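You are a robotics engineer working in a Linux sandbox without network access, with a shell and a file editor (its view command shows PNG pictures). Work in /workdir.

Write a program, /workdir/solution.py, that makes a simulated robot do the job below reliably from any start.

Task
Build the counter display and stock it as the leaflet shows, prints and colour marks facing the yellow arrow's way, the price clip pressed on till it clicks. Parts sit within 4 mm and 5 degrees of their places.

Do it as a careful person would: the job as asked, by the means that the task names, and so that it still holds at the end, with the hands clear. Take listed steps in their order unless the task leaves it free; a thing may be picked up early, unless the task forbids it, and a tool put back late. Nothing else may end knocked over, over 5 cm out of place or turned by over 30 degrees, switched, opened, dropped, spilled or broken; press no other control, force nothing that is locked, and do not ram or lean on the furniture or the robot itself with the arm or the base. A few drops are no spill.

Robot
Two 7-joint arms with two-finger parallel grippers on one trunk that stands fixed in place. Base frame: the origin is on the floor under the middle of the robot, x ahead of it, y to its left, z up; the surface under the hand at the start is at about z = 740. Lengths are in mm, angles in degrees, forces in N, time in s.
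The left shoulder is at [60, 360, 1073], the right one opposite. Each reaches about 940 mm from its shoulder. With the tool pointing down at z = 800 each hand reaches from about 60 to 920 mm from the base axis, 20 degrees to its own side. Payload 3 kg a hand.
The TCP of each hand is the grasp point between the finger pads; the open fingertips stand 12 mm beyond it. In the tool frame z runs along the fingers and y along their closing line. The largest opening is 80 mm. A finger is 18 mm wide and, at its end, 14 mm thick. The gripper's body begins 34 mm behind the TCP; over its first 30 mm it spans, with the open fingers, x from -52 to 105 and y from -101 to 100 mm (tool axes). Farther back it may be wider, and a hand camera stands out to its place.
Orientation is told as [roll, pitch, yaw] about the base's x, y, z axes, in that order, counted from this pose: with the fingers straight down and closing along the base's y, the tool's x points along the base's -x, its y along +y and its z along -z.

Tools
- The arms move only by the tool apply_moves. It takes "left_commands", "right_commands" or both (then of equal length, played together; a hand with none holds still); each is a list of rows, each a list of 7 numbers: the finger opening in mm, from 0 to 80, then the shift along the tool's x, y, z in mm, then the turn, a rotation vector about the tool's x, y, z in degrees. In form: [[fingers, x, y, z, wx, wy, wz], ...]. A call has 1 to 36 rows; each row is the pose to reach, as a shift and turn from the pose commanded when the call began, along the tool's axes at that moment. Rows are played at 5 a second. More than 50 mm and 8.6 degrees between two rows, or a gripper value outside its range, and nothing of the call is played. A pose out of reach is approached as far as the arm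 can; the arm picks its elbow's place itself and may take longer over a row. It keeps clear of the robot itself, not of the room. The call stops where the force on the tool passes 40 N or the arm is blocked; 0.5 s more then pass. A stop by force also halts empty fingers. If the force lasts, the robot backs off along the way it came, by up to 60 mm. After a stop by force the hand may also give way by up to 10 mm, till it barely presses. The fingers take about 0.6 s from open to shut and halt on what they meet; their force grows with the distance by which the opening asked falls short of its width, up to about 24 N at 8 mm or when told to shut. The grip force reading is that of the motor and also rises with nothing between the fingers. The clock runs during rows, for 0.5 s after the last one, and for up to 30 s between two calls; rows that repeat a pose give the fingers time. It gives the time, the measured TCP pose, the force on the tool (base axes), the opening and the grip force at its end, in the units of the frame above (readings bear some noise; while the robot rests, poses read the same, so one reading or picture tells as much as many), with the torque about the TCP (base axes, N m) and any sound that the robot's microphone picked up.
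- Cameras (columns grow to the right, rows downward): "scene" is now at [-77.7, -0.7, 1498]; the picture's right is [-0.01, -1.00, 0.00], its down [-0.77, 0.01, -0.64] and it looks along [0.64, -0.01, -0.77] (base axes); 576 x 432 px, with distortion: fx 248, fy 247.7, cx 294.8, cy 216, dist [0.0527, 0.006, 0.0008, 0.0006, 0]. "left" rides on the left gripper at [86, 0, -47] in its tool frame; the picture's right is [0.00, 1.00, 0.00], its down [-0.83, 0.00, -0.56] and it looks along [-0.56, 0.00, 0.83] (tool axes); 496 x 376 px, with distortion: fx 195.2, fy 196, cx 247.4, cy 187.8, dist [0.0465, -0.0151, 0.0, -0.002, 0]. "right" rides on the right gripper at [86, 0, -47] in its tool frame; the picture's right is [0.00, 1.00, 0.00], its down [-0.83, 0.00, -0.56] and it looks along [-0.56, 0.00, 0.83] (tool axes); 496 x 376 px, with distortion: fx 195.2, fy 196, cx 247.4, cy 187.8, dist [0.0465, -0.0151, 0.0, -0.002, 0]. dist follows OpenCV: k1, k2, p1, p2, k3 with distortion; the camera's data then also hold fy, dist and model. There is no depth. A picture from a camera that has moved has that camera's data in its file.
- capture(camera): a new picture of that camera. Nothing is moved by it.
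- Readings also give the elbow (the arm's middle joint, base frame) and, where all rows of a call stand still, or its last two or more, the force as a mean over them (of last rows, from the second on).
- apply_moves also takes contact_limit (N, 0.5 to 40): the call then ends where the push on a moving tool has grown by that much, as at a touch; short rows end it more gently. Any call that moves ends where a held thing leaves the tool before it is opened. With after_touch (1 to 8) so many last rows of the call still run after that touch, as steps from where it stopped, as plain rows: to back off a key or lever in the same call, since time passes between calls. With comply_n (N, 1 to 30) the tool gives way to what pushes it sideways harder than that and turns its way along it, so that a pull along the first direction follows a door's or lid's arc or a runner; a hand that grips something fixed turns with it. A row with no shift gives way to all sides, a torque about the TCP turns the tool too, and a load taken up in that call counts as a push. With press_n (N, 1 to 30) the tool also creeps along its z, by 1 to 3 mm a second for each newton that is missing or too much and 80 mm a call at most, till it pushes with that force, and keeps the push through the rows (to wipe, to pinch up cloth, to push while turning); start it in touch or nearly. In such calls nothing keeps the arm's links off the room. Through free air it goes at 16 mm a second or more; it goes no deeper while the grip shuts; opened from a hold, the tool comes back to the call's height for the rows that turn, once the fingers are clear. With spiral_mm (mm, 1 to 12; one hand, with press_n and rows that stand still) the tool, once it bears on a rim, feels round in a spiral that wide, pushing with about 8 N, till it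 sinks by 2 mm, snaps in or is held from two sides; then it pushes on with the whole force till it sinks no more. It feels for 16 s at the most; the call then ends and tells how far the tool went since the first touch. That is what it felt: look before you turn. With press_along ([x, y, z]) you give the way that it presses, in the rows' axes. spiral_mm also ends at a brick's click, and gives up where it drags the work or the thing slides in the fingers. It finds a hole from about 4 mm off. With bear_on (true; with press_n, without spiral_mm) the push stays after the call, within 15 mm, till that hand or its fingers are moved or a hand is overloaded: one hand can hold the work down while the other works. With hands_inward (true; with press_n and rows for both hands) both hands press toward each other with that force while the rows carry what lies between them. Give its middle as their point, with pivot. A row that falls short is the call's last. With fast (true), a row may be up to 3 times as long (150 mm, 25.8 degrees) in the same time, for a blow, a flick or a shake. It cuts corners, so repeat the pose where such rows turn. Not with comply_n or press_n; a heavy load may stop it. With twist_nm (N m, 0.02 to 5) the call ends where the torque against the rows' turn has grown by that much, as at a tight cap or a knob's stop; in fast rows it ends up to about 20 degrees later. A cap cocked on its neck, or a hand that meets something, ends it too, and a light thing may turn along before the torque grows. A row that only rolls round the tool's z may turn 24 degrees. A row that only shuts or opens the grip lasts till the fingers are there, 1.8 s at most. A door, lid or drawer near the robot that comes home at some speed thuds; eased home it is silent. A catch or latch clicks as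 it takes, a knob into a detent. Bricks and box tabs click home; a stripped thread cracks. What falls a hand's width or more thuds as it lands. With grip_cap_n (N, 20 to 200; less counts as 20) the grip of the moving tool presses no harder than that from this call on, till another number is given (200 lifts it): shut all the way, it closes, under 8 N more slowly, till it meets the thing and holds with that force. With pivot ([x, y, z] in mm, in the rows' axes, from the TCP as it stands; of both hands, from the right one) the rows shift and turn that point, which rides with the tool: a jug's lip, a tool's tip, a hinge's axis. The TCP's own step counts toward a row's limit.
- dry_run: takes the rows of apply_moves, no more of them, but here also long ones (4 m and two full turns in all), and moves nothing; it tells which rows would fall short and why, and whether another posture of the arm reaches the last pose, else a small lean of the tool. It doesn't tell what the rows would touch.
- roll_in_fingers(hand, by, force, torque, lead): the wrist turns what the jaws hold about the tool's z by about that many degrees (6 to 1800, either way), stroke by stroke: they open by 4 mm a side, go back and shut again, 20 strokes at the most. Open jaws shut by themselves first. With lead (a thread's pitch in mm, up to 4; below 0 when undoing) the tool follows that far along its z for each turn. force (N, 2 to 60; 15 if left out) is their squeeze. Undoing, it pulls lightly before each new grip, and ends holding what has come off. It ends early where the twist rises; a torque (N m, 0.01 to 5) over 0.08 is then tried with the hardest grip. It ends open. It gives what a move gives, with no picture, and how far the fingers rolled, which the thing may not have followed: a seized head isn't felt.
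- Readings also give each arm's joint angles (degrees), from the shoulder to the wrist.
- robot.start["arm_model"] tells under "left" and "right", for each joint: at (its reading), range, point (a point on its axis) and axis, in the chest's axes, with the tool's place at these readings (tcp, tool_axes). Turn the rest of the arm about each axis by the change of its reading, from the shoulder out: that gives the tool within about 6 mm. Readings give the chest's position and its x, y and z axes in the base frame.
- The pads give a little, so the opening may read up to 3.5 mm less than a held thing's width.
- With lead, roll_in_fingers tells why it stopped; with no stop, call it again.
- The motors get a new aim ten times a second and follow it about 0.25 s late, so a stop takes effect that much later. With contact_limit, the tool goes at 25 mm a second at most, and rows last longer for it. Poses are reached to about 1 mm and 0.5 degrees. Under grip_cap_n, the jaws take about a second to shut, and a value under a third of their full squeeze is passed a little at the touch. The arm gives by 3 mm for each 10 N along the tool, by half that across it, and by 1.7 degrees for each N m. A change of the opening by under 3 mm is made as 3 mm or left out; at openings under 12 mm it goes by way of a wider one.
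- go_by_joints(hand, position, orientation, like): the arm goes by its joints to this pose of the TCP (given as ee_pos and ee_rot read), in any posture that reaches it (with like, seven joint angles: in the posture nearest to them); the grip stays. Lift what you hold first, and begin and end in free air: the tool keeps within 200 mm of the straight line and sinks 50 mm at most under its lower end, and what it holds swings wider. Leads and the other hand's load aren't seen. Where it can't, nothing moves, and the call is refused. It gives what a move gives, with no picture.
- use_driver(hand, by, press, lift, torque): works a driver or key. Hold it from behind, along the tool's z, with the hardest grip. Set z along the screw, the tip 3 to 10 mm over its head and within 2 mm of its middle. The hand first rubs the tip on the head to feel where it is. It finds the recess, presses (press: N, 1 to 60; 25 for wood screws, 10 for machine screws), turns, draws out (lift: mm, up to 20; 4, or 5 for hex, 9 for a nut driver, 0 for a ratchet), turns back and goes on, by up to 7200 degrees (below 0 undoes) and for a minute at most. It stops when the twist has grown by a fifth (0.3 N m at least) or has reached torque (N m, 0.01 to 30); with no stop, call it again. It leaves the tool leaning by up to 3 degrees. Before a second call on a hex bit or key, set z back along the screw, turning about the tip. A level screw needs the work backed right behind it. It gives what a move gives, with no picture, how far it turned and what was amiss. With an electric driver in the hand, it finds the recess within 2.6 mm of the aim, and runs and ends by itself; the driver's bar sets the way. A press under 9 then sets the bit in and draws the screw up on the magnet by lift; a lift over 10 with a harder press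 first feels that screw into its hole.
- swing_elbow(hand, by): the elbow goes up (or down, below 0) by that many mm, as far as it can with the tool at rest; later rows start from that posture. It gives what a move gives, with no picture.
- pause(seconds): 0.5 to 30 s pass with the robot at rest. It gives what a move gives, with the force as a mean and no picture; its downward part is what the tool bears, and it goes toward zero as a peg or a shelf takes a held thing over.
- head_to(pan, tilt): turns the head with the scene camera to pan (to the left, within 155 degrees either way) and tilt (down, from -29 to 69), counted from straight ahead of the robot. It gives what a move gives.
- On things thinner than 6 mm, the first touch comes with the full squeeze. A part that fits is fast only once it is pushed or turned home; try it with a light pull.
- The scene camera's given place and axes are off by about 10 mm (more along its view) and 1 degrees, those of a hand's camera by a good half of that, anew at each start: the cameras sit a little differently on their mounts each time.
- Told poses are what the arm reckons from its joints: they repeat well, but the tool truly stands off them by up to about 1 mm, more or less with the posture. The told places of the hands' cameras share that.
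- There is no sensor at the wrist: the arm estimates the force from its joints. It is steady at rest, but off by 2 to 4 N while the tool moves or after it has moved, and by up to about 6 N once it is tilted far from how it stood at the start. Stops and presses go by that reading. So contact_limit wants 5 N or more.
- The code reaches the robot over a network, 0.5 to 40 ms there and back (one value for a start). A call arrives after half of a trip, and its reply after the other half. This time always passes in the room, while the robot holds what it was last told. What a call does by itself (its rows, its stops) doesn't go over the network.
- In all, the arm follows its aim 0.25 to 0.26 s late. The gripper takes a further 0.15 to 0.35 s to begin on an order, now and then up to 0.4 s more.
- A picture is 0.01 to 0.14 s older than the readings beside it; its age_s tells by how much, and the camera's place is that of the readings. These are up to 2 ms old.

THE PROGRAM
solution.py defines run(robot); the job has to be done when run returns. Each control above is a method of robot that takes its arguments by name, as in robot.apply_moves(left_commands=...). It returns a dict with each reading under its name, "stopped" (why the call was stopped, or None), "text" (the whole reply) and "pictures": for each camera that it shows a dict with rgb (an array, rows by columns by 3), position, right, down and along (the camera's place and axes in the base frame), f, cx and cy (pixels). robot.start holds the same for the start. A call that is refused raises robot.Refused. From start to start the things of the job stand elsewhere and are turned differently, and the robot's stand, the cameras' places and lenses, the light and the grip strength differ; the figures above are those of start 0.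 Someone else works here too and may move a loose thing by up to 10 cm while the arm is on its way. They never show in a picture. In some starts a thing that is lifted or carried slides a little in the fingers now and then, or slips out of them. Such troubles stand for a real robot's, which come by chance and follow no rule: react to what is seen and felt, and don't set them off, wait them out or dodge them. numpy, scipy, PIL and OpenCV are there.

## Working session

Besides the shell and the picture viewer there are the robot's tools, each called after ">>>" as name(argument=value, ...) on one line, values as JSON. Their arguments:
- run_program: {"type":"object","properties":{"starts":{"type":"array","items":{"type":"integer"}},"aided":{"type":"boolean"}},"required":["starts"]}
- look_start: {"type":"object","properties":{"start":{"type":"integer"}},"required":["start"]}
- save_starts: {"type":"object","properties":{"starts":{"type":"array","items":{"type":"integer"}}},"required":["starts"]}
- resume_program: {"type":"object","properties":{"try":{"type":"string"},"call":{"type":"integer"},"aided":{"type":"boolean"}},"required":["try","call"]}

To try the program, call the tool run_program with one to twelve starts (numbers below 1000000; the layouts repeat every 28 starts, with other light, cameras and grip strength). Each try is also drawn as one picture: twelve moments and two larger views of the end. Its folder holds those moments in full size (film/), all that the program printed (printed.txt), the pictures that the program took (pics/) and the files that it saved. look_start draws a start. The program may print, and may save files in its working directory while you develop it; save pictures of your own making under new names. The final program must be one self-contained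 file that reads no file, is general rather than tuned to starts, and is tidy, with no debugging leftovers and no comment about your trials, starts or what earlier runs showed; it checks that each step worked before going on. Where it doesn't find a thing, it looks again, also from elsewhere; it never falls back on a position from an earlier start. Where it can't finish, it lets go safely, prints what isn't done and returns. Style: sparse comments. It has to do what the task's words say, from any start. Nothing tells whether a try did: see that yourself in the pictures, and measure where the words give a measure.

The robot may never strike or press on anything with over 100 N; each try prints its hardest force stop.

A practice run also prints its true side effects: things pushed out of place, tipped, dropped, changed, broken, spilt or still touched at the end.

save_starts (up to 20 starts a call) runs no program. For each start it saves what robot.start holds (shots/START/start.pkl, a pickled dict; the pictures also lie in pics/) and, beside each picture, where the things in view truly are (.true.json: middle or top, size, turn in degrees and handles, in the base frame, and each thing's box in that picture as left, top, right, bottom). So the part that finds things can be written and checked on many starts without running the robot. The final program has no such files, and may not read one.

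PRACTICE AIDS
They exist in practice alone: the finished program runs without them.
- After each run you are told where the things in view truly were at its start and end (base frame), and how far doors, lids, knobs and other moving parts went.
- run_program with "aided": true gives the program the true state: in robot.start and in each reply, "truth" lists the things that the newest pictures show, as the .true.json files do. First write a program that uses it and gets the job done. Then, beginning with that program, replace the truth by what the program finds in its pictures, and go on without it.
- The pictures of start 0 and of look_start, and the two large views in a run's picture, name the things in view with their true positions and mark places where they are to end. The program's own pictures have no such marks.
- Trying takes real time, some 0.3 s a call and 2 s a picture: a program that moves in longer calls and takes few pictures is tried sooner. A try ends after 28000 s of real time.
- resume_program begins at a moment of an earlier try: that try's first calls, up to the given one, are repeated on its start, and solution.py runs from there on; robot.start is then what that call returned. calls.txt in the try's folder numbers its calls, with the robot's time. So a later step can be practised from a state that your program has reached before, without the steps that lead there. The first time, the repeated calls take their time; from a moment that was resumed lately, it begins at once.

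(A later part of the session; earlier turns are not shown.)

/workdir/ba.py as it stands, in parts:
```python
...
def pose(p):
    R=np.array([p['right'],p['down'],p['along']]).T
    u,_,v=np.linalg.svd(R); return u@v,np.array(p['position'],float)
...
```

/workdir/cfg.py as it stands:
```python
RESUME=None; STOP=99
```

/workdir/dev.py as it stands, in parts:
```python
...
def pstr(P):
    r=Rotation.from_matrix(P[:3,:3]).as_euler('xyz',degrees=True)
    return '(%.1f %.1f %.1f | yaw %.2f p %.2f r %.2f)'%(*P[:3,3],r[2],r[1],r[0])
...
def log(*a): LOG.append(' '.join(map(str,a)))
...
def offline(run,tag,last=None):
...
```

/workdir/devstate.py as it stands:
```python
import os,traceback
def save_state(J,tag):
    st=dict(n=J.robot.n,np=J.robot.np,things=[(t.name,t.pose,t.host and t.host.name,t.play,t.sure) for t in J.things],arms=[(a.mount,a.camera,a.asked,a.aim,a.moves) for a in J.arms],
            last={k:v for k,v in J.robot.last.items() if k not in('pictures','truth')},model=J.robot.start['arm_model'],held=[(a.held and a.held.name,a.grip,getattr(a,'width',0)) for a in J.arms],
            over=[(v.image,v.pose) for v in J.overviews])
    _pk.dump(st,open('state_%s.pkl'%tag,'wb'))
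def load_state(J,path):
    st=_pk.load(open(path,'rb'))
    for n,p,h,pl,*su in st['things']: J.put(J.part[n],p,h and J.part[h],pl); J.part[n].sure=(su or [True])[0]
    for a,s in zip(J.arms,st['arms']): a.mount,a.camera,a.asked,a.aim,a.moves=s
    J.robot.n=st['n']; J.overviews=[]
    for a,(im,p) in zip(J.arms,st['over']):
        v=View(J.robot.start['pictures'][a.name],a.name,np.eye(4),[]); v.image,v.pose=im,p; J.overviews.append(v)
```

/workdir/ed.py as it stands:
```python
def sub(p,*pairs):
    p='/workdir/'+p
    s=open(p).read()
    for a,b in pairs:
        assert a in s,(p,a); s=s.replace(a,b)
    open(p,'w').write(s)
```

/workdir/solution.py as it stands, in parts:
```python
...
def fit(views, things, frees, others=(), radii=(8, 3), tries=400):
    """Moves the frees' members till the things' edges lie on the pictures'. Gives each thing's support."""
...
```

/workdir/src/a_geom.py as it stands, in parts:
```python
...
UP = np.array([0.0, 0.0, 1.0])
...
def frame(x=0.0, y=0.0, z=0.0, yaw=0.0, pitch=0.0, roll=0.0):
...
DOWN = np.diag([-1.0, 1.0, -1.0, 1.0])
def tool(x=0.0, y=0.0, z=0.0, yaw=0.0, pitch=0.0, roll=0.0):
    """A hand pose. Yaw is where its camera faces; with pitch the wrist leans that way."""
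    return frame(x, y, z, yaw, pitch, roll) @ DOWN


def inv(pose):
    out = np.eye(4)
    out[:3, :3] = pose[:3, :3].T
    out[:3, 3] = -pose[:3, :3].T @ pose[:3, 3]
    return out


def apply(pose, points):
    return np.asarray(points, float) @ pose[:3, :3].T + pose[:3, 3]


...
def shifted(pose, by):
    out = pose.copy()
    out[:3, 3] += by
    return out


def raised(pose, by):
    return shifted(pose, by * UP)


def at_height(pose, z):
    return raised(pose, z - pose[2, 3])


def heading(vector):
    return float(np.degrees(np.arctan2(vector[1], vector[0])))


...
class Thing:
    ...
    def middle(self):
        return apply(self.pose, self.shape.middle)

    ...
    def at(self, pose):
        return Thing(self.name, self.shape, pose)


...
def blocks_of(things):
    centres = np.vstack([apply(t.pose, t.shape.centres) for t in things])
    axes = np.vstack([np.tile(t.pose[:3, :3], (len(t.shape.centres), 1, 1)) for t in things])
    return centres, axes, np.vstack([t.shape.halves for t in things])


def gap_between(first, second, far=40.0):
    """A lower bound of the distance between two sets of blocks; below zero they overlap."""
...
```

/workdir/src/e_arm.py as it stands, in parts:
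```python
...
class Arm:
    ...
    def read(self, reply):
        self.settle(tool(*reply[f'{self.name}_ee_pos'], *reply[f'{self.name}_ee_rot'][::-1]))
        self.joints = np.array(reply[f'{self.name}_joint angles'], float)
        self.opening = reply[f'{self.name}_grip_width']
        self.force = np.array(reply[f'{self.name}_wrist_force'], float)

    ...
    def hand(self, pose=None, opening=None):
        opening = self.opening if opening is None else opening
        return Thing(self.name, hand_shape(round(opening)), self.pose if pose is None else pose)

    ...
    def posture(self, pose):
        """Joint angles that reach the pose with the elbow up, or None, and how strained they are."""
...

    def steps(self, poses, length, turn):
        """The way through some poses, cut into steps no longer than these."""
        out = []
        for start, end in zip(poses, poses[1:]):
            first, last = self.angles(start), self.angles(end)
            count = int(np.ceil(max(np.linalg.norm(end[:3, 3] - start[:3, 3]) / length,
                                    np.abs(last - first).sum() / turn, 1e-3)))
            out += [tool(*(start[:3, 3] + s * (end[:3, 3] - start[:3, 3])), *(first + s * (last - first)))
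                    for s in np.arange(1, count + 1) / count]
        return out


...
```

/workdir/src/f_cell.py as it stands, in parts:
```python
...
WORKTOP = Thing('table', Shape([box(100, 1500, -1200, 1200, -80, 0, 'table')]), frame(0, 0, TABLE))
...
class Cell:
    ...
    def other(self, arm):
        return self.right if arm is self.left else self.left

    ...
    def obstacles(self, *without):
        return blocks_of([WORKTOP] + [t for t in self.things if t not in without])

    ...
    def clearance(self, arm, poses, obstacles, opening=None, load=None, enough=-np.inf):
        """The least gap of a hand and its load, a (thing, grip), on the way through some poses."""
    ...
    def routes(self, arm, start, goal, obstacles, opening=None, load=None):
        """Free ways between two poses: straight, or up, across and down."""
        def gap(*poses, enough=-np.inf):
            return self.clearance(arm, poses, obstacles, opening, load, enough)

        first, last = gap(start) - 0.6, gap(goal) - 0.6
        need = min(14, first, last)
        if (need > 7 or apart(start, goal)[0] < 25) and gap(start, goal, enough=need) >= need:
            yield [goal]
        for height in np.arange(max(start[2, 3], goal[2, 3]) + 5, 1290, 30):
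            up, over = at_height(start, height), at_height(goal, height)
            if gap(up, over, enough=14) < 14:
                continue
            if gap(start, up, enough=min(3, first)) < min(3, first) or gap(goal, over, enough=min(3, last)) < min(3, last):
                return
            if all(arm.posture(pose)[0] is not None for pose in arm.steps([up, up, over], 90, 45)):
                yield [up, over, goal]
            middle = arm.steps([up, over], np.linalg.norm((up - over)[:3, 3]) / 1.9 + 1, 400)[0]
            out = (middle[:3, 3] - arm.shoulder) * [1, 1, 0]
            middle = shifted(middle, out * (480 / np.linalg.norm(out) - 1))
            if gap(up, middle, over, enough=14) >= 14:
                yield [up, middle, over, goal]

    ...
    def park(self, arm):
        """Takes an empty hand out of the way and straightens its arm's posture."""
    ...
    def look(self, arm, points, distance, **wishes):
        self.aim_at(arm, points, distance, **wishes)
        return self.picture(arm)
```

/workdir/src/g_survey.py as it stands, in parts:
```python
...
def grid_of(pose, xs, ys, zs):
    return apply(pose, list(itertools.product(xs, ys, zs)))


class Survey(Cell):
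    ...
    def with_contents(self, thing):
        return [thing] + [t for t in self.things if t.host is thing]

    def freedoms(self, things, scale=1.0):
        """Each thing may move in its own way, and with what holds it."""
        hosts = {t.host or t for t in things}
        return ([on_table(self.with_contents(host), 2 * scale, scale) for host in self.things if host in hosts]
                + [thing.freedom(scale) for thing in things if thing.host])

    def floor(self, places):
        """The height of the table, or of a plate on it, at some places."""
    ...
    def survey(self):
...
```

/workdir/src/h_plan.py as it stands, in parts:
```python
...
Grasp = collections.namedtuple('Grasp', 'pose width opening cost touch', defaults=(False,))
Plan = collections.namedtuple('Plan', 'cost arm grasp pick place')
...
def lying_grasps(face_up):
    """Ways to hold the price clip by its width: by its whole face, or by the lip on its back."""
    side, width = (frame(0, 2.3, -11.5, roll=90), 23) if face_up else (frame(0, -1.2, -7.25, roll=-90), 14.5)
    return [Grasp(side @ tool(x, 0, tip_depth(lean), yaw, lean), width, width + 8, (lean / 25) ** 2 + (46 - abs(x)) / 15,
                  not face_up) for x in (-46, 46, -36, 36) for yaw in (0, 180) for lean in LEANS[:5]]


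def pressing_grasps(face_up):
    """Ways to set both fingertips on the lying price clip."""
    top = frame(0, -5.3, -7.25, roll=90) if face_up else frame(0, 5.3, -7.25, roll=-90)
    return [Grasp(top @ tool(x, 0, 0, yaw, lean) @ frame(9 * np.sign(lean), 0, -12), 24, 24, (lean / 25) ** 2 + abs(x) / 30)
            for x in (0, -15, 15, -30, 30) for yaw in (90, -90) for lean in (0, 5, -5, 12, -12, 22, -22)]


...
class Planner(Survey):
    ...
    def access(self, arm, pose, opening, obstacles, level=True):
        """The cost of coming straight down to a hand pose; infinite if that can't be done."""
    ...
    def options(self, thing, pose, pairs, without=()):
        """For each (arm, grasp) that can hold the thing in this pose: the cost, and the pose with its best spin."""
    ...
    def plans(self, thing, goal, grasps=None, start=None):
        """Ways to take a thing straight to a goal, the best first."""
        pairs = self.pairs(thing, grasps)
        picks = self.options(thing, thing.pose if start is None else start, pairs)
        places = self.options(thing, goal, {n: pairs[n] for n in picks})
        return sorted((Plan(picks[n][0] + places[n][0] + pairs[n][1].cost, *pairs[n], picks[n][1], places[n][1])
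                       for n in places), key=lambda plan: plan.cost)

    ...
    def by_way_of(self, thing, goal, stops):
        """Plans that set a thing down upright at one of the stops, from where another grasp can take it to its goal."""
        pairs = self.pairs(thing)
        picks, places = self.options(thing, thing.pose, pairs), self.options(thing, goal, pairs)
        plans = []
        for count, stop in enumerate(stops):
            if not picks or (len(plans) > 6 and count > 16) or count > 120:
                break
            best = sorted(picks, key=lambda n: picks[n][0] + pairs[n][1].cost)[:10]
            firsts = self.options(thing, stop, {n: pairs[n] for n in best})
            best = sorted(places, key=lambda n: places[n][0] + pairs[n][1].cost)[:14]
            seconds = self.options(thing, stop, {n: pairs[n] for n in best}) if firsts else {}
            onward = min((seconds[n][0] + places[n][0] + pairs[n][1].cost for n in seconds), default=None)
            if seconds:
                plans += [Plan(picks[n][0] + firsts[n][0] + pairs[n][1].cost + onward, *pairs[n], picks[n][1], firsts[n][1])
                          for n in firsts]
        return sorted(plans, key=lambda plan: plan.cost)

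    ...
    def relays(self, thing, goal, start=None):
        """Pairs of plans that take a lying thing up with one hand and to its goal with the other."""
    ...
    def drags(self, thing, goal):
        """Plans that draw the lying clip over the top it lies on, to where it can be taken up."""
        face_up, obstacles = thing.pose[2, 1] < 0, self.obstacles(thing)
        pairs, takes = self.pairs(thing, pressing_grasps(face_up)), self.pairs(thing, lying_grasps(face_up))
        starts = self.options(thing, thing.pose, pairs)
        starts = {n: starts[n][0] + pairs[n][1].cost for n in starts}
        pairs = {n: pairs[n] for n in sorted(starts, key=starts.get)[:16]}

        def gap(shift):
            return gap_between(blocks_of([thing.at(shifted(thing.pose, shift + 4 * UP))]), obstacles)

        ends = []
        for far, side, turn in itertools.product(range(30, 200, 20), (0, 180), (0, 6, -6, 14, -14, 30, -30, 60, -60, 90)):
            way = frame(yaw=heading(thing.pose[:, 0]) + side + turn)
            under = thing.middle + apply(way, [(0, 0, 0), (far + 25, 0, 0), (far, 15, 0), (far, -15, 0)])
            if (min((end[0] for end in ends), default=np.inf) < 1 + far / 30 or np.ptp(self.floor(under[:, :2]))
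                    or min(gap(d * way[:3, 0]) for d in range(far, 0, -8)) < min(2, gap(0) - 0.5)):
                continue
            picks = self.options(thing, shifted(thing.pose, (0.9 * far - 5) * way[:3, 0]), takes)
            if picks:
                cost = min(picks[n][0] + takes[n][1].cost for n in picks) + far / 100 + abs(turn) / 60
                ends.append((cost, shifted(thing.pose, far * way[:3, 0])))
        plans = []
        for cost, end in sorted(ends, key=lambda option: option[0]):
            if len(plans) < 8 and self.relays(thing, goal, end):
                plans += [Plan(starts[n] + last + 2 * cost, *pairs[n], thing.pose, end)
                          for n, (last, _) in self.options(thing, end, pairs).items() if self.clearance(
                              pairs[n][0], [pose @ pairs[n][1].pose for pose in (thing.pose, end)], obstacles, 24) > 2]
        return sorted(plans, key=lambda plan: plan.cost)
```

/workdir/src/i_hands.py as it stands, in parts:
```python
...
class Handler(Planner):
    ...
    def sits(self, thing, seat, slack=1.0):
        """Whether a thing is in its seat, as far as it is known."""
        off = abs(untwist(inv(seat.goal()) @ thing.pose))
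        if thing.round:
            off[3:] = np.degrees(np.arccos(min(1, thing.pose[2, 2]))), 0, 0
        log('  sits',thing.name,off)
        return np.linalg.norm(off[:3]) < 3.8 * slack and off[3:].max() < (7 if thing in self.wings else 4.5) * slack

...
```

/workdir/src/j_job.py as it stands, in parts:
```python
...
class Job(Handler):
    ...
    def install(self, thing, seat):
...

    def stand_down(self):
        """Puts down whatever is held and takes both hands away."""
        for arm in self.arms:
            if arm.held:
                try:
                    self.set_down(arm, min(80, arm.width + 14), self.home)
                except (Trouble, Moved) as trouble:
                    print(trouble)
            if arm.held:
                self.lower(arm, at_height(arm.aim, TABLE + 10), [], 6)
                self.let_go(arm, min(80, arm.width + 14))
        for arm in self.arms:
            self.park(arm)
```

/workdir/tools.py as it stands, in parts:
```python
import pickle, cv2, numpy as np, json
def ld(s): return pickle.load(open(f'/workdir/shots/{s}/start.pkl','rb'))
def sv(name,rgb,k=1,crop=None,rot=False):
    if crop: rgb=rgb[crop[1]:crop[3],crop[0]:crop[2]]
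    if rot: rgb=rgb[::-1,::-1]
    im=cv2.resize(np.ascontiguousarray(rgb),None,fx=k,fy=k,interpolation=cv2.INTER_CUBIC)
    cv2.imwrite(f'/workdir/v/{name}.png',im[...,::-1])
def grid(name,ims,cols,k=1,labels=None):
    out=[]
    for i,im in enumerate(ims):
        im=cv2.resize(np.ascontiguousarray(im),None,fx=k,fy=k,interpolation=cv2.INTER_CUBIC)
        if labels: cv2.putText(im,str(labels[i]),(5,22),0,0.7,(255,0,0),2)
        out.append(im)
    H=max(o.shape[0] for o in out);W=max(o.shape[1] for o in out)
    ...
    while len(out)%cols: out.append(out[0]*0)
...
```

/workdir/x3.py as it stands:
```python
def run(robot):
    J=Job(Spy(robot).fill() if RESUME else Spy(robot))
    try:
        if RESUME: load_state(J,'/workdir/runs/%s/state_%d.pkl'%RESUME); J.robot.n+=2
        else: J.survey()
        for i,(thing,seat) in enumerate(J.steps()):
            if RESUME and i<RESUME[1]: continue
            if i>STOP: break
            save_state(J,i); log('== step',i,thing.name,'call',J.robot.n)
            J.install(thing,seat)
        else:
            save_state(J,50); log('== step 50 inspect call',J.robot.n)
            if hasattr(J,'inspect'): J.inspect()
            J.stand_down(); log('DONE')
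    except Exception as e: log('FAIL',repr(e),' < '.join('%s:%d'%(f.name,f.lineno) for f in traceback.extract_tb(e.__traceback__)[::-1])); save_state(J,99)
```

```bash
cd /workdir && python - <<'E'
from ed import sub
sub('src/e_arm.py',("    def steps(self, poses, length, turn):",'''    def eased(self, pose):
        """A pose, leant toward the shoulder as far as it takes to reach it."""
        ahead = frame(*pose[:3, 3], heading(pose[:3, 3] - self.shoulder))
        leant = (ahead @ frame(pitch=-lean) @ inv(ahead) @ pose for lean in (0, 8, 16, 24, 32))
        return next((option for option in leant if self.posture(option)[1] < 2.5), pose)

    def steps(self, poses, length, turn):'''))
sub('src/f_cell.py',("up, over = at_height(start, height), at_height(goal, height)","up, over = at_height(start, height), arm.eased(at_height(goal, height))"),
("""            if gap(start, up, enough=min(3, first)) < min(3, first) or gap(goal, over, enough=min(3, last)) < min(3, last):
                return
""","""            way = [[end, at_height(end, (end[2, 3] + height) / 2), top] for end, top in ((start, up), (goal, over))]
            if gap(start, up, enough=min(3, first)) < min(3, first) or gap(goal, over, enough=min(3, last)) < min(3, last):
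                return
"""))
E
cat > t18.py <<'E'
from dev import *
J=offline('024_start17',99); c=J.clip; goal=J.base.pose@frame(0,-108.6,39)
print(pstr(inv(J.rack.pose)@c.pose), {t.name:pstr(inv(J.rack.pose)@t.pose) for t in J.things if t.host is J.rack})
ob=J.obstacles(c)
pairs=J.pairs(c,pressing_grasps(True)); st=J.options(c,c.pose,pairs); print(len(st))
for n,(a,g) in pairs.items():
    if a is J.left:
        P=c.pose@g.pose; hb=blocks_of([a.hand(P,24)])
        gs=sorted((round(gap_between(hb,blocks_of([t])),1),t.name) for t in J.things if t is not c)
        if gs[0][0]>-1: print(pstr(inv(J.rack.pose)@P@DOWN),gs[:2],round(st.get(n,[-1])[0],1))
takes=J.pairs(c,lying_grasps(True))
for far in range(70,130,10):
  for dy in (0,5):
    e=shifted(c.pose,J.rack.pose[:3,:3]@[far,dy,0]); print(far,dy,len(J.options(c,e,takes)),round(gap_between(blocks_of([c.at(raised(e,4))]),ob),1),end=' | ')
E
python t18.py
```

```text
(27.1 -54.5 5.3 | yaw 5.63 p 0.00 r -90.00) {'brace': '(0.0 -35.1 0.0 | yaw 0.08 p -0.00 r 1.01)', 'header': '(-0.1 -0.4 0.0 | yaw 0.03 p 0.00 r -0.49)', 'near wing': '(-0.1 35.1 0.0 | yaw -89.92 p -0.09 r -0.00)', 'far wing': '(-0.1 70.2 0.0 | yaw -89.88 p -0.28 r -0.00)', 'topper': '(-79.9 -90.0 35.8 | yaw -0.23 p 0.04 r 0.76)'}
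0
(12.1 -55.3 23.3 | yaw 95.63 p -5.00 r -0.00) [(np.float64(1.0), 'topper'), (np.float64(2.2), 'brace')] -1
(42.8 -60.3 22.6 | yaw 95.63 p 0.00 r 0.00) [(np.float64(0.2), 'rack'), (np.float64(0.6), 'brace')] -1
(43.5 -68.1 23.3 | yaw 95.63 p 5.00 r 0.00) [(np.float64(-0.8), 'brace'), (np.float64(2.4), 'topper')] -1
(-2.8 -56.8 23.3 | yaw 95.63 p -5.00 r -0.00) [(np.float64(0.0), 'topper'), (np.float64(2.3), 'brace')] -1
(57.7 -58.8 22.6 | yaw 95.63 p 0.00 r 0.00) [(np.float64(0.6), 'brace'), (np.float64(1.5), 'rack')] -1
(58.5 -66.7 23.3 | yaw 95.63 p 5.00 r 0.00) [(np.float64(-0.8), 'brace'), (np.float64(4.4), 'header')] -1
70 0 4 4.0 | 70 5 4 3.9 | 80 0 8 4.0 | 80 5 8 4.0 | 90 0 10 4.0 | 90 5 10 4.0 | 100 0 12 4.0 | 100 5 12 4.0 | 110 0 14 4.0 | 110 5 14 4.0 | 120 0 16 4.0 | 120 5 16 4.0 | 
```

```bash
cd /workdir && python - <<'E'
from ed import sub
sub('src/f_cell.py',("""            way = [[end, at_height(end, (end[2, 3] + height) / 2), top] for end, top in ((start, up), (goal, over))]
""",""))
E
cat > t18.py <<'E'
from dev import *
J=offline('024_start17',99); c=J.clip; goal=J.base.pose@frame(0,-108.6,39)
top=frame(0,-5.3,-7.25,roll=90); a=J.left
for yaw in (90,84,-90,-96):
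  for lean in (0,-5,5,-12,12,-22,22,-32,32):
    best=[]
    for x in (-40,-30,-15,0,15,30,40):
        P=c.pose@top@tool(x,0,0,yaw,lean)@frame(9*np.sign(lean),0,-12); hb=blocks_of([a.hand(P,0 if abs(x)>30 else 24)])
        gs=sorted((round(float(gap_between(hb,blocks_of([t]))),1),t.name) for t in J.things+[WORKTOP] if t is not c)
        best.append((gs[0],x,round(a.posture(P)[1],1)))
    b=max(best)
    if b[0][0]>-3: print(yaw,lean,round(heading((inv(J.rack.pose)@P@DOWN)[:,0])),b)
E
python t18.py
```

```text
90 0 96 ((0.6, 'brace'), 30, 1.1)
90 -5 96 ((1.0, 'topper'), -15, 1.3)
90 5 96 ((-0.8, 'brace'), 40, 0.6)
90 -12 96 ((-2.1, 'rack'), 30, 1.4)
90 -22 96 ((-1.0, 'base'), 40, 1.6)
84 0 90 ((3.8, 'brace'), -40, 1.1)
84 -5 90 ((3.2, 'brace'), -40, 1.4)
84 5 90 ((3.8, 'topper'), 0, 0.5)
84 -12 90 ((3.0, 'topper'), -30, 1.4)
84 -22 90 ((-0.8, 'base'), 15, 1.5)
-90 22 -84 ((-2.5, 'header'), 15, 0.1)
-90 32 -84 ((1.8, 'rack'), 30, 0.1)
-96 22 -90 ((-2.0, 'header'), 15, 0.1)
-96 32 -90 ((1.1, 'rack'), 30, 0.1)
```

```bash
cd /workdir && python - <<'E'
from ed import sub
sub('src/h_plan.py',("""    return [Grasp(top @ tool(x, 0, 0, yaw, lean) @ frame(9 * np.sign(lean), 0, -12), 24, 24, (lean / 25) ** 2 + abs(x) / 30)
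            for x in (0, -15, 15, -30, 30) for yaw in (90, -90) for lean in (0, 5, -5, 12, -12, 22, -22)]""",
"""    return [Grasp(top @ tool(x, 0, 0, yaw + turn, lean) @ frame(9 * np.sign(lean), 0, -12), 24, 24,
                  (lean / 25) ** 2 + abs(x) / 30 + abs(turn) / 20)
            for x, yaw, turn, lean in itertools.product((0, -15, 15, -30, 30), (90, -90), (0, 3, -3, 6, -6, 10, -10),
                                                        (0, 5, -5, 12, -12, 22, -22))]"""))
sub('src/j_job.py',("    def stand_down(self):",'''    def inspect(self):
        """Looks at the display from the front. Gives the parts that are not in their places."""
        points = grid_of(self.base.pose, (-120, 0, 120), (-110, 70), (40, 250))
        views = []
        for arm in self.arms:
            self.park(self.other(arm))
            views.append(self.look(arm, points, 290, azimuth=heading(self.base.pose[:, 1]) - 35 * arm.side, dip=42))
        parts = self.with_contents(self.base)
        supports = fit(views, parts, self.freedoms(parts), self.things, (5, 3))
        log('  inspect',' '.join('%s %.2f/%d'%(t.name[:8],*r) for t,r in supports.items()))
        return [thing for thing, seat in self.steps()
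                if (supports[thing][0] < 0.15 and supports[thing][1] > 30) or not self.sits(thing, seat, 1.2)]

    def stand_down(self):'''))
E
cat > src/z_run.py <<'E'


def run(robot):
    job = Job(robot)
    left = [thing for thing, _ in job.steps()]
    try:
        job.survey()
        for thing, seat in job.steps():
            job.install(thing, seat)
            left.remove(thing)
        left = job.inspect()
    except (Trouble, Moved, robot.Refused) as trouble:
        print(f'Stopped: {trouble}.')
    job.stand_down()
    print(f'Not in place: {", ".join(thing.name for thing in left)}.' if left else 'The display is built and stocked.')
E
sed -i "s/if hasattr(J,'inspect'): J.inspect()/log('NOTE inspect',[t.name for t in J.inspect()])/" x3.py
sed -i "s/for v in J.overviews\])/for v in getattr(J,'overviews',[])])/" devstate.py
cat > t18.py <<'E'
from dev import *
J=offline('024_start17',99); c=J.clip; goal=J.base.pose@frame(0,-108.6,39); t0=time.time()
P=J.drags(c,goal); print(len(P),time.time()-t0)
for p in P[:5]: print(p.arm.name,round(p.cost,1),pstr(inv(J.rack.pose)@p.pick@p.grasp.pose@DOWN),pstr(inv(J.rack.pose)@p.place))
J=offline('024_start5',99); t=J.brace; seat=list(J.steps())[3][1]; goal=seat.goal(); p=J.plans(t,goal)[0]
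for w in itertools.islice(J.routes(p.arm,raised(p.pick@p.grasp.pose,10),raised(p.place@p.grasp.pose,69),J.obstacles(t),4,(t,inv(p.grasp.pose))),3): print([pstr(x@DOWN) for x in w])
E
python t18.py; python build.py cfg.py devstate.py x3.py
```

```text
0 1.5107848644256592
['(590.7 269.5 1032.0 | yaw 171.29 p -15.00 r 0.19)', '(776.0 30.2 1032.0 | yaw 81.30 p -12.92 r -7.96)', '(776.0 30.2 907.0 | yaw 79.38 p -15.00 r -0.00)']
['(590.7 269.5 1032.0 | yaw 171.29 p -15.00 r 0.19)', '(514.8 206.7 1032.0 | yaw -53.70 p -13.96 r -3.88)', '(776.0 30.2 1032.0 | yaw 81.30 p -12.92 r -7.96)', '(776.0 30.2 907.0 | yaw 79.38 p -15.00 r -0.00)']
['(590.7 269.5 1062.0 | yaw 171.29 p -15.00 r 0.19)', '(776.0 30.2 1062.0 | yaw 81.30 p -12.92 r -7.96)', '(776.0 30.2 907.0 | yaw 79.38 p -15.00 r -0.00)']
2238 lines
```

```bash
cd /workdir && cat > t18.py <<'E'
from dev import *
J=offline('024_start17',99); c=J.clip; goal=J.base.pose@frame(0,-108.6,39); ob=J.obstacles(c)
pairs=J.pairs(c,pressing_grasps(True)); st=J.options(c,c.pose,pairs); print(len(st))
for n in sorted(st,key=lambda n:st[n][0]+pairs[n][1].cost)[:16]:
    a,g=pairs[n]; e=shifted(c.pose,J.rack.pose[:3,:3]@[100,0,0])
    print(a.name,round(st[n][0],1),pstr(inv(J.rack.pose)@c.pose@g.pose@DOWN),round(J.clearance(a,[c.pose@g.pose,e@g.pose],ob,24),1),J.access(a,e@g.pose,24,ob))
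for far in (70,90,110,130):
    e=shifted(c.pose,J.rack.pose[:3,:3]@[far,0,0]); print(far,len(J.relays(c,goal,e)),J.floor(np.array([c.at(e).middle[:2],apply(J.rack.pose,[27+far+25,-66,0])[:2]])))
E
python t18.py
```

```text
32
left 1.3 (27.8 -69.7 23.3 | yaw 89.63 p 5.00 r 0.00) 3.8 0.981660251189068
left 1.4 (42.7 -68.2 23.3 | yaw 89.63 p 5.00 r 0.00) 3.4 1.2096682853700105
right 2.2 (27.8 -69.7 23.3 | yaw 89.63 p 5.00 r 0.00) 3.8 inf
left 1.9 (12.9 -71.1 23.3 | yaw 89.63 p 5.00 r 0.00) 2.2 0.8639015131351825
right 2.4 (42.7 -68.2 23.3 | yaw 89.63 p 5.00 r 0.00) 3.4 inf
left 2.0 (57.6 -66.7 23.3 | yaw 89.63 p 5.00 r 0.00) 2.0 1.7669827174048427
right 2.6 (12.6 -55.3 23.3 | yaw 92.63 p -5.00 r 0.00) -3.3 inf
right 2.5 (13.0 -55.3 23.3 | yaw 89.63 p -5.00 r 0.00) -3.2 inf
right 2.5 (13.0 -56.9 24.2 | yaw 89.63 p -12.00 r 0.00) -1.5 2.447260153183321
right 2.7 (12.9 -71.1 23.3 | yaw 89.63 p 5.00 r 0.00) 2.2 inf
right 2.0 (-1.5 -58.4 24.2 | yaw 85.63 p -12.00 r 0.00) -1.6 2.187562488128737
right 2.5 (-2.4 -56.8 23.3 | yaw 92.63 p -5.00 r 0.00) -3.2 inf
left 2.9 (13.0 -55.3 23.3 | yaw 89.63 p -5.00 r 0.00) -3.2 2.1874807240046303
right 2.4 (-2.0 -64.7 22.6 | yaw 89.63 p 0.00 r 0.00) 2.8 inf
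right 2.4 (-2.0 -56.8 23.3 | yaw 89.63 p -5.00 r 0.00) -2.9 inf
left 2.5 (-2.0 -64.7 22.6 | yaw 89.63 p 0.00 r 0.00) 2.8 1.7851728232143493
70 8 [749. 749.]
90 12 [749. 749.]
110 12 [749. 740.]
130 12 [740. 740.]
```

```bash
cd /workdir && cat > t18.py <<'E'
from dev import *
import inspect
src=open('src/h_plan.py').read().replace("        plans = []\n        for cost, end in","        print([(round(c,1),pstr(inv(self.rack.pose)@e)) for c,e in ends],[len(self.relays(thing,goal,e)) for c,e in ends])\n        plans = []\n        for cost, end in")
exec(src); exec(open('src/i_hands.py').read()); exec(open('src/j_job.py').read())
import dev; dev.Job=Job
J=offline('024_start17',99); c=J.clip; goal=J.base.pose@frame(0,-108.6,39); ob=J.obstacles(c)
print(len(J.drags(c,goal)))
way=frame(yaw=heading(c.pose[:,0])-6)
print([round(gap_between(blocks_of([c.at(shifted(c.pose,d*way[:3,0]+4*UP))]),ob),1) for d in range(90,-1,-8)])
takes=J.pairs(c,lying_grasps(True)); print(len(J.options(c,shifted(c.pose,76*way[:3,0]),takes)), J.floor((c.middle+apply(way,[(0,0,0),(115,0,0),(90,15,0),(90,-15,0)]))[:,:2]))
E
python t18.py
```

```text
[(np.float64(1.8), '(116.7 -45.7 5.3 | yaw 5.63 p 0.00 r -90.00)')] [12]
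0
[np.float64(4.0), np.float64(4.0), np.float64(4.0), np.float64(4.0), np.float64(4.0), np.float64(4.0), np.float64(4.0), np.float64(4.0), np.float64(4.0), np.float64(3.9), np.float64(3.0), np.float64(2.2)]
4 [749. 749. 749. 749.]
```

```bash
cd /workdir && python - <<'E'
from ed import sub
s=open('src/h_plan.py').read()
i=s.index("        ends = []\n")
s=s[:i]+'''        plans = []
        for far, side, turn in itertools.product(range(30, 200, 20), (0, 180), (0, 6, -6, 14, -14, 30, -30, 60, -60, 90)):
            way = frame(yaw=heading(thing.pose[:, 0]) + side + turn)
            end = shifted(thing.pose, far * way[:3, 0])
            under = thing.middle + apply(way, [(0, 0, 0), (far + 25, 0, 0), (far, 15, 0), (far, -15, 0)])
            if (len(plans) > 12 or np.ptp(self.floor(under[:, :2]))
                    or min(gap(d * way[:3, 0]) for d in range(far, 0, -8)) < min(2, gap(0) - 0.5)):
                continue
            picks = self.options(thing, shifted(thing.pose, (0.9 * far - 5) * way[:3, 0]), takes)
            if not picks:
                continue
            cost = min(picks[n][0] + takes[n][1].cost for n in picks) + far / 100 + abs(turn) / 60
            found = [Plan(starts[n] + last + 2 * cost, *pairs[n], thing.pose, end)
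                     for n, (last, _) in self.options(thing, end, pairs).items() if self.clearance(
                         pairs[n][0], [pose @ pairs[n][1].pose for pose in (thing.pose, end)], obstacles, 24) > 2]
            if found and self.relays(thing, goal, end):
                plans += sorted(found, key=lambda plan: plan.cost)[:3]
        return sorted(plans, key=lambda plan: plan.cost)
'''
open('src/h_plan.py','w').write(s)
sub('src/f_cell.py',("+ 5, 1290, 30):","+ 5, 1290, 18):"))
E
cat > t18.py <<'E'
from dev import *
for run in ('024_start17','024_start0'):
  J=offline(run,0); c=J.clip; goal=J.base.pose@frame(0,-108.6,39); t0=time.time()
  P=J.drags(c,goal); print(len(P),time.time()-t0,pstr(inv(J.rack.pose)@c.pose))
  for p in P[:4]: print(p.arm.name,round(p.cost,1),pstr(inv(J.rack.pose)@p.pick@p.grasp.pose@DOWN),pstr(inv(J.rack.pose)@p.place))
E
python t18.py; python build.py cfg.py devstate.py x3.py
```

```text
3 1.7130179405212402 (27.2 -55.2 5.3 | yaw 5.61 p 0.00 r -90.00)
left 6.4 (27.9 -70.3 23.3 | yaw 89.61 p 5.00 r 0.00) (117.2 -55.8 5.3 | yaw 5.61 p 0.00 r -90.00)
left 6.8 (42.8 -68.8 23.3 | yaw 89.61 p 5.00 r 0.00) (117.2 -55.8 5.3 | yaw 5.61 p 0.00 r -90.00)
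left 7.9 (57.8 -67.4 23.3 | yaw 89.61 p 5.00 r 0.00) (117.2 -55.8 5.3 | yaw 5.61 p 0.00 r -90.00)
6 5.236804246902466 (30.3 -157.5 -3.6 | yaw -2.73 p 0.00 r 90.00)
right 9.4 (30.7 -150.2 13.7 | yaw 87.27 p 0.00 r 0.00) (-139.4 -167.2 -3.6 | yaw -2.73 p 0.00 r 90.00)
right 9.8 (30.7 -150.2 13.7 | yaw 87.27 p 0.00 r 0.00) (-159.4 -168.3 -3.6 | yaw -2.73 p 0.00 r 90.00)
left 10.0 (31.0 -143.9 15.3 | yaw -92.73 p 12.00 r 0.00) (-139.4 -167.2 -3.6 | yaw -2.73 p 0.00 r 90.00)
left 10.1 (30.6 -143.9 15.3 | yaw -89.73 p 12.00 r 0.00) (-139.4 -167.2 -3.6 | yaw -2.73 p 0.00 r 90.00)
2238 lines
```

>>> run_program(starts=[17,4,9,1,6,23])

```text
start 17: the program ran to its end; ended at 1005 s after 678 calls; force stops 0; side effects: none; picture: runs/025_start17/film.png
truly, at the start (base frame, mm): display base middle [513.0, 35.0, 758.0], turned -88.0 degrees; stepped wing middle [474.0, 385.0, 849.0], turned -85.0 degrees; stepped wing middle [477.0, 350.0, 849.0], turned -85.0 degrees; back brace middle [482.0, 280.0, 777.0], turned 5.0 degrees; header card middle [480.0, 315.0, 799.0], turned 5.0 degrees; round topper middle [407.0, 218.0, 785.0], turned 5.0 degrees; lip balm tier middle [562.0, -249.0, 762.0], turned -89.0 degrees; lip balm carton middle [368.0, -252.0, 785.0], turned -89.0 degrees; lip balm carton middle [366.0, -140.0, 785.0], turned -89.0 degrees; lip balm carton middle [354.0, -428.0, 776.0], turned 91.0 degrees; serum tier middle [628.0, -247.0, 762.0], turned -89.0 degrees; serum bottle middle [369.0, -308.0, 788.0], turned -89.0 degrees; serum bottle middle [427.0, -284.0, 788.0], turned -89.0 degrees; serum bottle middle [367.0, -196.0, 788.0], turned -89.0 degrees; cream tier middle [496.0, -250.0, 762.0], turned -89.0 degrees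; cream carton middle [426.0, -431.0, 782.0], turned 9.0 degrees
truly, at the end (base frame, mm): display base middle [515.0, 38.0, 758.0], turned -88.0 degrees; stepped wing middle [532.0, -73.0, 844.0], turned -88.0 degrees; stepped wing middle [522.0, 149.0, 844.0], turned -88.0 degrees; back brace middle [610.0, 41.0, 812.0], turned -88.0 degrees; header card middle [590.0, 40.0, 942.0], turned -87.0 degrees; round topper middle [594.0, -36.0, 990.0], turned -88.0 degrees; lip balm tier middle [458.0, 36.0, 793.0], turned -87.0 degrees; lip balm carton middle [455.0, 103.0, 822.0], turned -88.0 degrees; lip balm carton middle [459.0, 36.0, 822.0], turned -87.0 degrees; lip balm carton middle [461.0, -29.0, 822.0], turned -87.0 degrees; serum tier middle [508.0, 38.0, 829.0], turned -88.0 degrees; serum bottle middle [506.0, 104.0, 861.0], turned 112.0 degrees; serum bottle middle [507.0, 38.0, 861.0], turned 80.0 degrees; serum bottle middle [511.0, -27.0, 861.0], turned 32.0 degrees; cream tier middle [557.0, 39.0, 865.0], turned -88.0 degrees; cream carton middle [554.0, 105.0, 900.0], turned -87.0 degrees

start 4: the program ran to its end; ended at 51 s after 45 calls; force stops 0; side effects: none; picture: runs/025_start4/film.png
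truly, at the start (base frame, mm): display base middle [543.0, 72.0, 758.0], turned -92.0 degrees; stepped wing middle [499.0, 441.0, 849.0], turned -89.0 degrees; stepped wing middle [500.0, 406.0, 849.0], turned -89.0 degrees; back brace middle [500.0, 336.0, 777.0], turned 1.0 degrees; header card middle [500.0, 371.0, 799.0], turned 1.0 degrees; round topper middle [420.0, 280.0, 785.0], turned 1.0 degrees; lip balm tier middle [612.0, -210.0, 762.0], turned -90.0 degrees; lip balm carton middle [418.0, -210.0, 785.0], turned -90.0 degrees; lip balm carton middle [418.0, -98.0, 785.0], turned -90.0 degrees; lip balm carton middle [418.0, -322.0, 785.0], turned -90.0 degrees; serum tier middle [678.0, -210.0, 762.0], turned -90.0 degrees; serum bottle middle [418.0, -266.0, 788.0], turned -90.0 degrees; serum bottle middle [476.0, -243.0, 788.0], turned -90.0 degrees; serum bottle middle [418.0, -154.0, 788.0], turned -90.0 degrees; cream tier middle [546.0, -210.0, 762.0], turned -90.0 degrees; cream carton middle [505.0, -378.0, 782.0], turned -31.0 degrees
truly, at the end (base frame, mm): display base middle [543.0, 72.0, 758.0], turned -92.0 degrees; stepped wing middle [499.0, 441.0, 849.0], turned -89.0 degrees; stepped wing middle [500.0, 406.0, 849.0], turned -89.0 degrees; back brace middle [500.0, 336.0, 777.0], turned 1.0 degrees; header card middle [500.0, 371.0, 799.0], turned 1.0 degrees; round topper middle [420.0, 280.0, 785.0], turned 1.0 degrees; lip balm tier middle [612.0, -210.0, 762.0], turned -90.0 degrees; lip balm carton middle [418.0, -210.0, 785.0], turned -90.0 degrees; lip balm carton middle [418.0, -98.0, 785.0], turned -90.0 degrees; lip balm carton middle [418.0, -322.0, 785.0], turned -90.0 degrees; serum tier middle [678.0, -210.0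, 762.0], turned -90.0 degrees; serum bottle middle [418.0, -266.0, 788.0], turned -90.0 degrees; serum bottle middle [476.0, -243.0, 788.0], turned -90.0 degrees; serum bottle middle [418.0, -154.0, 788.0], turned -90.0 degrees; cream tier middle [546.0, -210.0, 762.0], turned -90.0 degrees; cream carton middle [505.0, -378.0, 782.0], turned -31.0 degrees

start 9: the program ran to its end; ended at 67 s after 63 calls; force stops 0; side effects: none; picture: runs/025_start9/film.png
truly, at the start (base frame, mm): display base middle [423.0, 36.0, 758.0], turned 13.0 degrees; stepped wing middle [375.0, 415.0, 849.0], turned -95.0 degrees; stepped wing middle [372.0, 381.0, 849.0], turned -95.0 degrees; back brace middle [366.0, 311.0, 777.0], turned -5.0 degrees; header card middle [369.0, 346.0, 799.0], turned -5.0 degrees; round topper middle [282.0, 262.0, 785.0], turned -5.0 degrees; lip balm tier middle [462.0, -260.0, 762.0], turned -90.0 degrees; lip balm carton middle [268.0, -260.0, 785.0], turned -90.0 degrees; lip balm carton middle [268.0, -148.0, 785.0], turned -90.0 degrees; lip balm carton middle [300.0, -463.0, 751.0], turned 13.0 degrees; serum tier middle [528.0, -260.0, 762.0], turned -90.0 degrees; serum bottle middle [268.0, -316.0, 788.0], turned -90.0 degrees; serum bottle middle [326.0, -293.0, 788.0], turned -90.0 degrees; serum bottle middle [268.0, -204.0, 788.0], turned -90.0 degrees; cream tier middle [396.0, -260.0, 762.0], turned -90.0 degrees; cream carton middle [326.0, -359.0, 791.0], turned -90.0 degrees
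truly, at the end (base frame, mm): display base middle [423.0, 36.0, 758.0], turned 13.0 degrees; stepped wing middle [375.0, 415.0, 849.0], turned -95.0 degrees; stepped wing middle [372.0, 381.0, 849.0], turned -95.0 degrees; back brace middle [366.0, 311.0, 777.0], turned -5.0 degrees; header card middle [369.0, 346.0, 799.0], turned -5.0 degrees; round topper middle [282.0, 262.0, 785.0], turned -5.0 degrees; lip balm tier middle [462.0, -260.0, 762.0], turned -90.0 degrees; lip balm carton middle [268.0, -260.0, 785.0], turned -90.0 degrees; lip balm carton middle [268.0, -148.0, 785.0], turned -90.0 degrees; lip balm carton middle [300.0, -463.0, 751.0], turned 13.0 degrees; serum tier middle [528.0, -260.0, 762.0], turned -90.0 degrees; serum bottle middle [268.0, -316.0, 788.0], turned -90.0 degrees; serum bottle middle [326.0, -293.0, 788.0], turned -90.0 degrees; serum bottle middle [268.0, -204.0, 788.0], turned -90.0 degrees; cream tier middle [396.0, -260.0, 762.0], turned -90.0 degrees; cream carton middle [326.0, -359.0, 791.0], turned -90.0 degrees
solution.py:1440: UserWarning: Gimbal lock detected. Setting third angle to zero since it is not possible to uniquely determine all angles.
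  self.find(thing, evidence, guesses=[hole.pose])

start 1: the program ran to its end; ended at 580 s after 393 calls; force stops 0; side effects: none; picture: runs/025_start1/film.png
truly, at the start (base frame, mm): display base middle [451.0, -10.0, 758.0], turned -90.0 degrees; stepped wing middle [461.0, 356.0, 849.0], turned -95.0 degrees; stepped wing middle [458.0, 322.0, 849.0], turned -95.0 degrees; back brace middle [452.0, 252.0, 777.0], turned -5.0 degrees; header card middle [455.0, 287.0, 799.0], turned -5.0 degrees; round topper middle [367.0, 204.0, 785.0], turned -5.0 degrees; lip balm tier middle [504.0, -294.0, 762.0], turned -87.0 degrees; lip balm carton middle [310.0, -305.0, 785.0], turned -87.0 degrees; lip balm carton middle [304.0, -193.0, 785.0], turned -87.0 degrees; lip balm carton middle [316.0, -416.0, 785.0], turned -87.0 degrees; serum tier middle [570.0, -291.0, 762.0], turned -87.0 degrees; serum bottle middle [313.0, -360.0, 788.0], turned -87.0 degrees; serum bottle middle [370.0, -334.0, 788.0], turned -87.0 degrees; serum bottle middle [311.0, -486.0, 779.0], turned -48.0 degrees; cream tier middle [438.0, -298.0, 762.0], turned -87.0 degrees; cream carton middle [371.0, -488.0, 782.0], turned -152.0 degrees
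truly, at the end (base frame, mm): display base middle [451.0, -9.0, 758.0], turned -90.0 degrees; stepped wing middle [463.0, -120.0, 844.0], turned -90.0 degrees; stepped wing middle [461.0, 103.0, 844.0], turned -90.0 degrees; back brace middle [545.0, -8.0, 812.0], turned -90.0 degrees; header card middle [352.0, 296.0, 799.0], turned -5.0 degrees; round topper middle [367.0, 204.0, 785.0], turned -5.0 degrees; lip balm tier middle [393.0, -8.0, 793.0], turned -90.0 degrees; lip balm carton middle [310.0, -305.0, 785.0], turned -87.0 degrees; lip balm carton middle [304.0, -193.0, 785.0], turned -87.0 degrees; lip balm carton middle [316.0, -416.0, 785.0], turned -87.0 degrees; serum tier middle [442.0, -8.0, 829.0], turned -90.0 degrees; serum bottle middle [313.0, -360.0, 788.0], turned -87.0 degrees; serum bottle middle [370.0, -334.0, 788.0], turned -87.0 degrees; serum bottle middle [311.0, -486.0, 779.0], turned -48.0 degrees; cream tier middle [490.0, -9.0, 865.0], turned -90.0 degrees; cream carton middle [489.0, 57.0, 900.0], turned -90.0 degrees

start 6: the program ran to its end; ended at 5 s after 8 calls; force stops 0; side effects: none; picture: runs/025_start6/film.png
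truly, at the start (base frame, mm): display base middle [553.0, 61.0, 758.0], turned -8.0 degrees; stepped wing middle [592.0, 404.0, 849.0], turned -89.0 degrees; stepped wing middle [593.0, 369.0, 849.0], turned -89.0 degrees; back brace middle [593.0, 299.0, 777.0], turned 1.0 degrees; header card middle [592.0, 334.0, 799.0], turned 1.0 degrees; round topper middle [513.0, 243.0, 785.0], turned 1.0 degrees; lip balm tier middle [653.0, -242.0, 762.0], turned -86.0 degrees; lip balm carton middle [460.0, -257.0, 785.0], turned -86.0 degrees; lip balm carton middle [451.0, -146.0, 785.0], turned -86.0 degrees; lip balm carton middle [443.0, -427.0, 776.0], turned -131.0 degrees; serum tier middle [735.0, -323.0, 762.0], turned 102.0 degrees; serum bottle middle [464.0, -313.0, 788.0], turned -86.0 degrees; serum bottle middle [520.0, -286.0, 788.0], turned -86.0 degrees; serum bottle middle [455.0, -201.0, 788.0], turned -86.0 degrees; cream tier middle [587.0, -247.0, 762.0], turned -86.0 degrees; cream carton middle [581.0, -461.0, 758.0], turned 77.0 degrees
truly, at the end (base frame, mm): display base middle [553.0, 61.0, 758.0], turned -8.0 degrees; stepped wing middle [592.0, 404.0, 849.0], turned -89.0 degrees; stepped wing middle [593.0, 369.0, 849.0], turned -89.0 degrees; back brace middle [593.0, 299.0, 777.0], turned 1.0 degrees; header card middle [592.0, 334.0, 799.0], turned 1.0 degrees; round topper middle [513.0, 243.0, 785.0], turned 1.0 degrees; lip balm tier middle [653.0, -242.0, 762.0], turned -86.0 degrees; lip balm carton middle [460.0, -257.0, 785.0], turned -86.0 degrees; lip balm carton middle [451.0, -146.0, 785.0], turned -86.0 degrees; lip balm carton middle [443.0, -427.0, 776.0], turned -131.0 degrees; serum tier middle [735.0, -323.0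, 762.0], turned 102.0 degrees; serum bottle middle [464.0, -313.0, 788.0], turned -86.0 degrees; serum bottle middle [520.0, -286.0, 788.0], turned -86.0 degrees; serum bottle middle [455.0, -201.0, 788.0], turned -86.0 degrees; cream tier middle [587.0, -247.0, 762.0], turned -86.0 degrees; cream carton middle [581.0, -461.0, 758.0], turned 77.0 degrees

start 23: the program ran to its end; ended at 30 s after 26 calls; force stops 0; side effects: none; picture: runs/025_start23/film.png
truly, at the start (base frame, mm): display base middle [435.0, 102.0, 758.0], turned -169.0 degrees; stepped wing middle [368.0, 463.0, 849.0], turned -87.0 degrees; stepped wing middle [370.0, 430.0, 849.0], turned -87.0 degrees; back brace middle [373.0, 359.0, 777.0], turned 3.0 degrees; header card middle [371.0, 394.0, 799.0], turned 3.0 degrees; round topper middle [296.0, 300.0, 785.0], turned 3.0 degrees; lip balm tier middle [462.0, -205.0, 762.0], turned -92.0 degrees; lip balm carton middle [268.0, -198.0, 785.0], turned -92.0 degrees; lip balm carton middle [272.0, -86.0, 785.0], turned -92.0 degrees; lip balm carton middle [416.0, -389.0, 776.0], turned -132.0 degrees; serum tier middle [528.0, -207.0, 762.0], turned -92.0 degrees; serum bottle middle [267.0, -254.0, 788.0], turned -92.0 degrees; serum bottle middle [323.0, -294.0, 788.0], turned 16.0 degrees; serum bottle middle [270.0, -142.0, 788.0], turned -92.0 degrees; cream tier middle [396.0, -203.0, 762.0], turned -92.0 degrees; cream carton middle [280.0, -386.0, 782.0], turned -64.0 degrees
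truly, at the end (base frame, mm): display base middle [435.0, 102.0, 758.0], turned -169.0 degrees; stepped wing middle [368.0, 463.0, 849.0], turned -87.0 degrees; stepped wing middle [370.0, 430.0, 849.0], turned -87.0 degrees; back brace middle [373.0, 359.0, 777.0], turned 3.0 degrees; header card middle [371.0, 394.0, 799.0], turned 3.0 degrees; round topper middle [296.0, 300.0, 785.0], turned 3.0 degrees; lip balm tier middle [462.0, -205.0, 762.0], turned -92.0 degrees; lip balm carton middle [268.0, -198.0, 785.0], turned -92.0 degrees; lip balm carton middle [272.0, -86.0, 785.0], turned -92.0 degrees; lip balm carton middle [416.0, -389.0, 776.0], turned -132.0 degrees; serum tier middle [528.0, -207.0, 762.0], turned -92.0 degrees; serum bottle middle [267.0, -254.0, 788.0], turned -92.0 degrees; serum bottle middle [323.0, -294.0, 788.0], turned 16.0 degrees; serum bottle middle [270.0, -142.0, 788.0], turned -92.0 degrees; cream tier middle [396.0, -203.0, 762.0], turned -92.0 degrees; cream carton middle [280.0, -386.0, 782.0], turned -64.0 degrees
```

```bash
cd /workdir && python an.py 025; for s in 4 9 6 23; do echo "--$s"; tail -7 runs/025_start$s/log.txt | cut -c1-230; done
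```

```text
##### 025_start1
  1 near wing @99 | sits 1 0 3 0 0 0
  6 cream tier @244 | set down cream tier left 0.0
  7 pink cream @289 | sits 6 0 2 0 2 0; sits 6 0 2 0 2 0; sits 6 1 1 0 2 0; sits 6 0 2 1 2 0; sits 6 0 2 0 2 0; sits 4 0 2 0 2 0; sits 4 0 0 0 3 0
  8 green cream @359 | sits 3 0 2 0 2 0
  9 yellow cream @387 | FAIL Trouble('there is no free way for the left hand') travel:1108 < approach:1820 < grip:1828 < fetch:2122 < install:2139 < run:2232 t580
##### 025_start17
  1 near wing @130 | sits 2 3 1 0 0 1; sits 1 3 0 0 0 0
  2 far wing @157 | sits 2 7 4 4 0 0
  6 cream tier @284 | set down cream tier left -0.0
  8 green cream @355 | sits 5 0 2 1 2 0; sits 5 0 3 0 1 0; sits 5 2 2 1 2 0; sits 5 1 3 1 2 0; sits 7 0 3 1 2 0; sits 4 0 3 1 2 0; sits 3 0 1 0 2 0
  9 yellow cream @420 | sits 3 1 2 0 1 0
  15 yellow lip balm @579 | sits 0 3 2 3 0 0; sits 0 3 0 1 0 0
  16 header @607 | slid -3 0 -2 0 -0 0 0.81
  17 topper @638 | sits 0 0 3 0 1 0
  50 inspect @665 | DONE t1005; sits 0 3 0 2 0 0; NOTE inspect []
##### 025_start23
  survey | FAIL Trouble('the left hand finds no place to look from') aim_at:1188 < look:1191 < survey:1530 < run:2227 t30
##### 025_start4
  0 clip @45 | FAIL Trouble('there is no way to take the clip') fetch:2119 < install:2139 < run:2232 t51
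##### 025_start6
  survey | FAIL Trouble('the rack is not to be seen') find_furniture:1362 < survey:1519 < run:2227 t5
##### 025_start9
  0 clip @47 | FAIL Trouble('there is no way to take the clip') fetch:2119 < install:2139 < run:2232 t54
--4
  found green lip balm 1276 0.50 0.71 (417.2 -97.8 749.0 | -89.6 0.0 0.0)
  turns green lip balm [874, 691, 647, 319]
  search yellow lip balm [(926, 0.71), (911, 0.7), (177, 0.32), (175, 0.33)]
  found yellow lip balm 927 0.44 0.71 (417.8 -321.2 749.0 | -89.6 0.0 0.0)
  turns yellow lip balm [525, 363, 321, 279]
== step 0 clip call 45
FAIL Trouble('there is no way to take the clip') fetch:2119 < install:2139 < run:2232
--9
#58 dry right hand would fall short: row 5, 6, 7 (row 5: the arm would meet the other arm; short by 67.0 mm and 0.0 degrees; no clear posture reaches the last
#59 dry right hand would fall short: row 5, 6, 7 (row 5: the arm would meet the other arm; short by 72.0 mm and 0.0 degrees; no clear posture reaches the last
#60 dry right hand would fall short: row 5, 6, 7 (row 5: the arm would meet the other arm; short by 82.0 mm and 0.0 degrees; no clear posture reaches the last
#61 dry right hand would fall short: row 5, 6, 7 (row 5: the arm would meet the other arm; short by 86.0 mm and 0.0 degrees; no clear posture reaches the last
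#62 dry right hand would fall short: row 5 (row 5: the arm would meet the other arm; short by 25.0 mm and 0.0 degrees; no clear posture reaches the last pose 
#63 dry right hand would fall short: row 5 (row 5: the arm would meet the other arm; short by 26.0 mm and 0.0 degrees; no clear posture reaches the last pose 
FAIL Trouble('there is no way to take the clip') fetch:2119 < install:2139 < run:2232
--6
  search  [(2294, 0.38), (223, 0.08)]
  search  [(2311, 0.36), (634, 0.24)]
  search base [(1997, 0.33), (1868, 0.31), (1710, 0.31), (1653, 0.3)]
  search base [(2380, 0.35), (2372, 0.35), (2030, 0.32), (2026, 0.32)]
  search  [(5, 0.21), (0, 0.02)]
  search  [(178, 0.18), (163, 0.16)]
FAIL Trouble('the rack is not to be seen') find_furniture:1362 < survey:1519 < run:2227
--23
#21 apply l t24 n12 [352.3, -282.6, 941.2] [-90.0, -1.1, -0.1] w 80.1 F [-2.1, -0.4, 0.4]  
#22 capture left -> p005
#23 swing l t26 n0 [352.2, -282.5, 941.1] [-90.1, -1.1, -0.1] w 80.1 F [-2.2, -0.4, 0.0] {'hand': 'left', 'by': 200} 
#24 swing l t28 n0 [352.2, -282.5, 941.2] [-90.1, -1.1, -0.1] w 80.1 F [-2.2, -0.4, 0.0] {'hand': 'left', 'by': 200} 
#25 swing l t29 n0 [352.2, -282.5, 941.1] [-90.1, -1.1, -0.1] w 80.1 F [-2.1, -0.4, 0.0] {'hand': 'left', 'by': 200} 
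#26 swing l t30 n0 [352.2, -282.5, 941.1] [-90.1, -1.1, -0.1] w 80.1 F [-2.2, -0.4, 0.0] {'hand': 'left', 'by': 200} 
FAIL Trouble('the left hand finds no place to look from') aim_at:1188 < look:1191 < survey:1530 < run:2227
```

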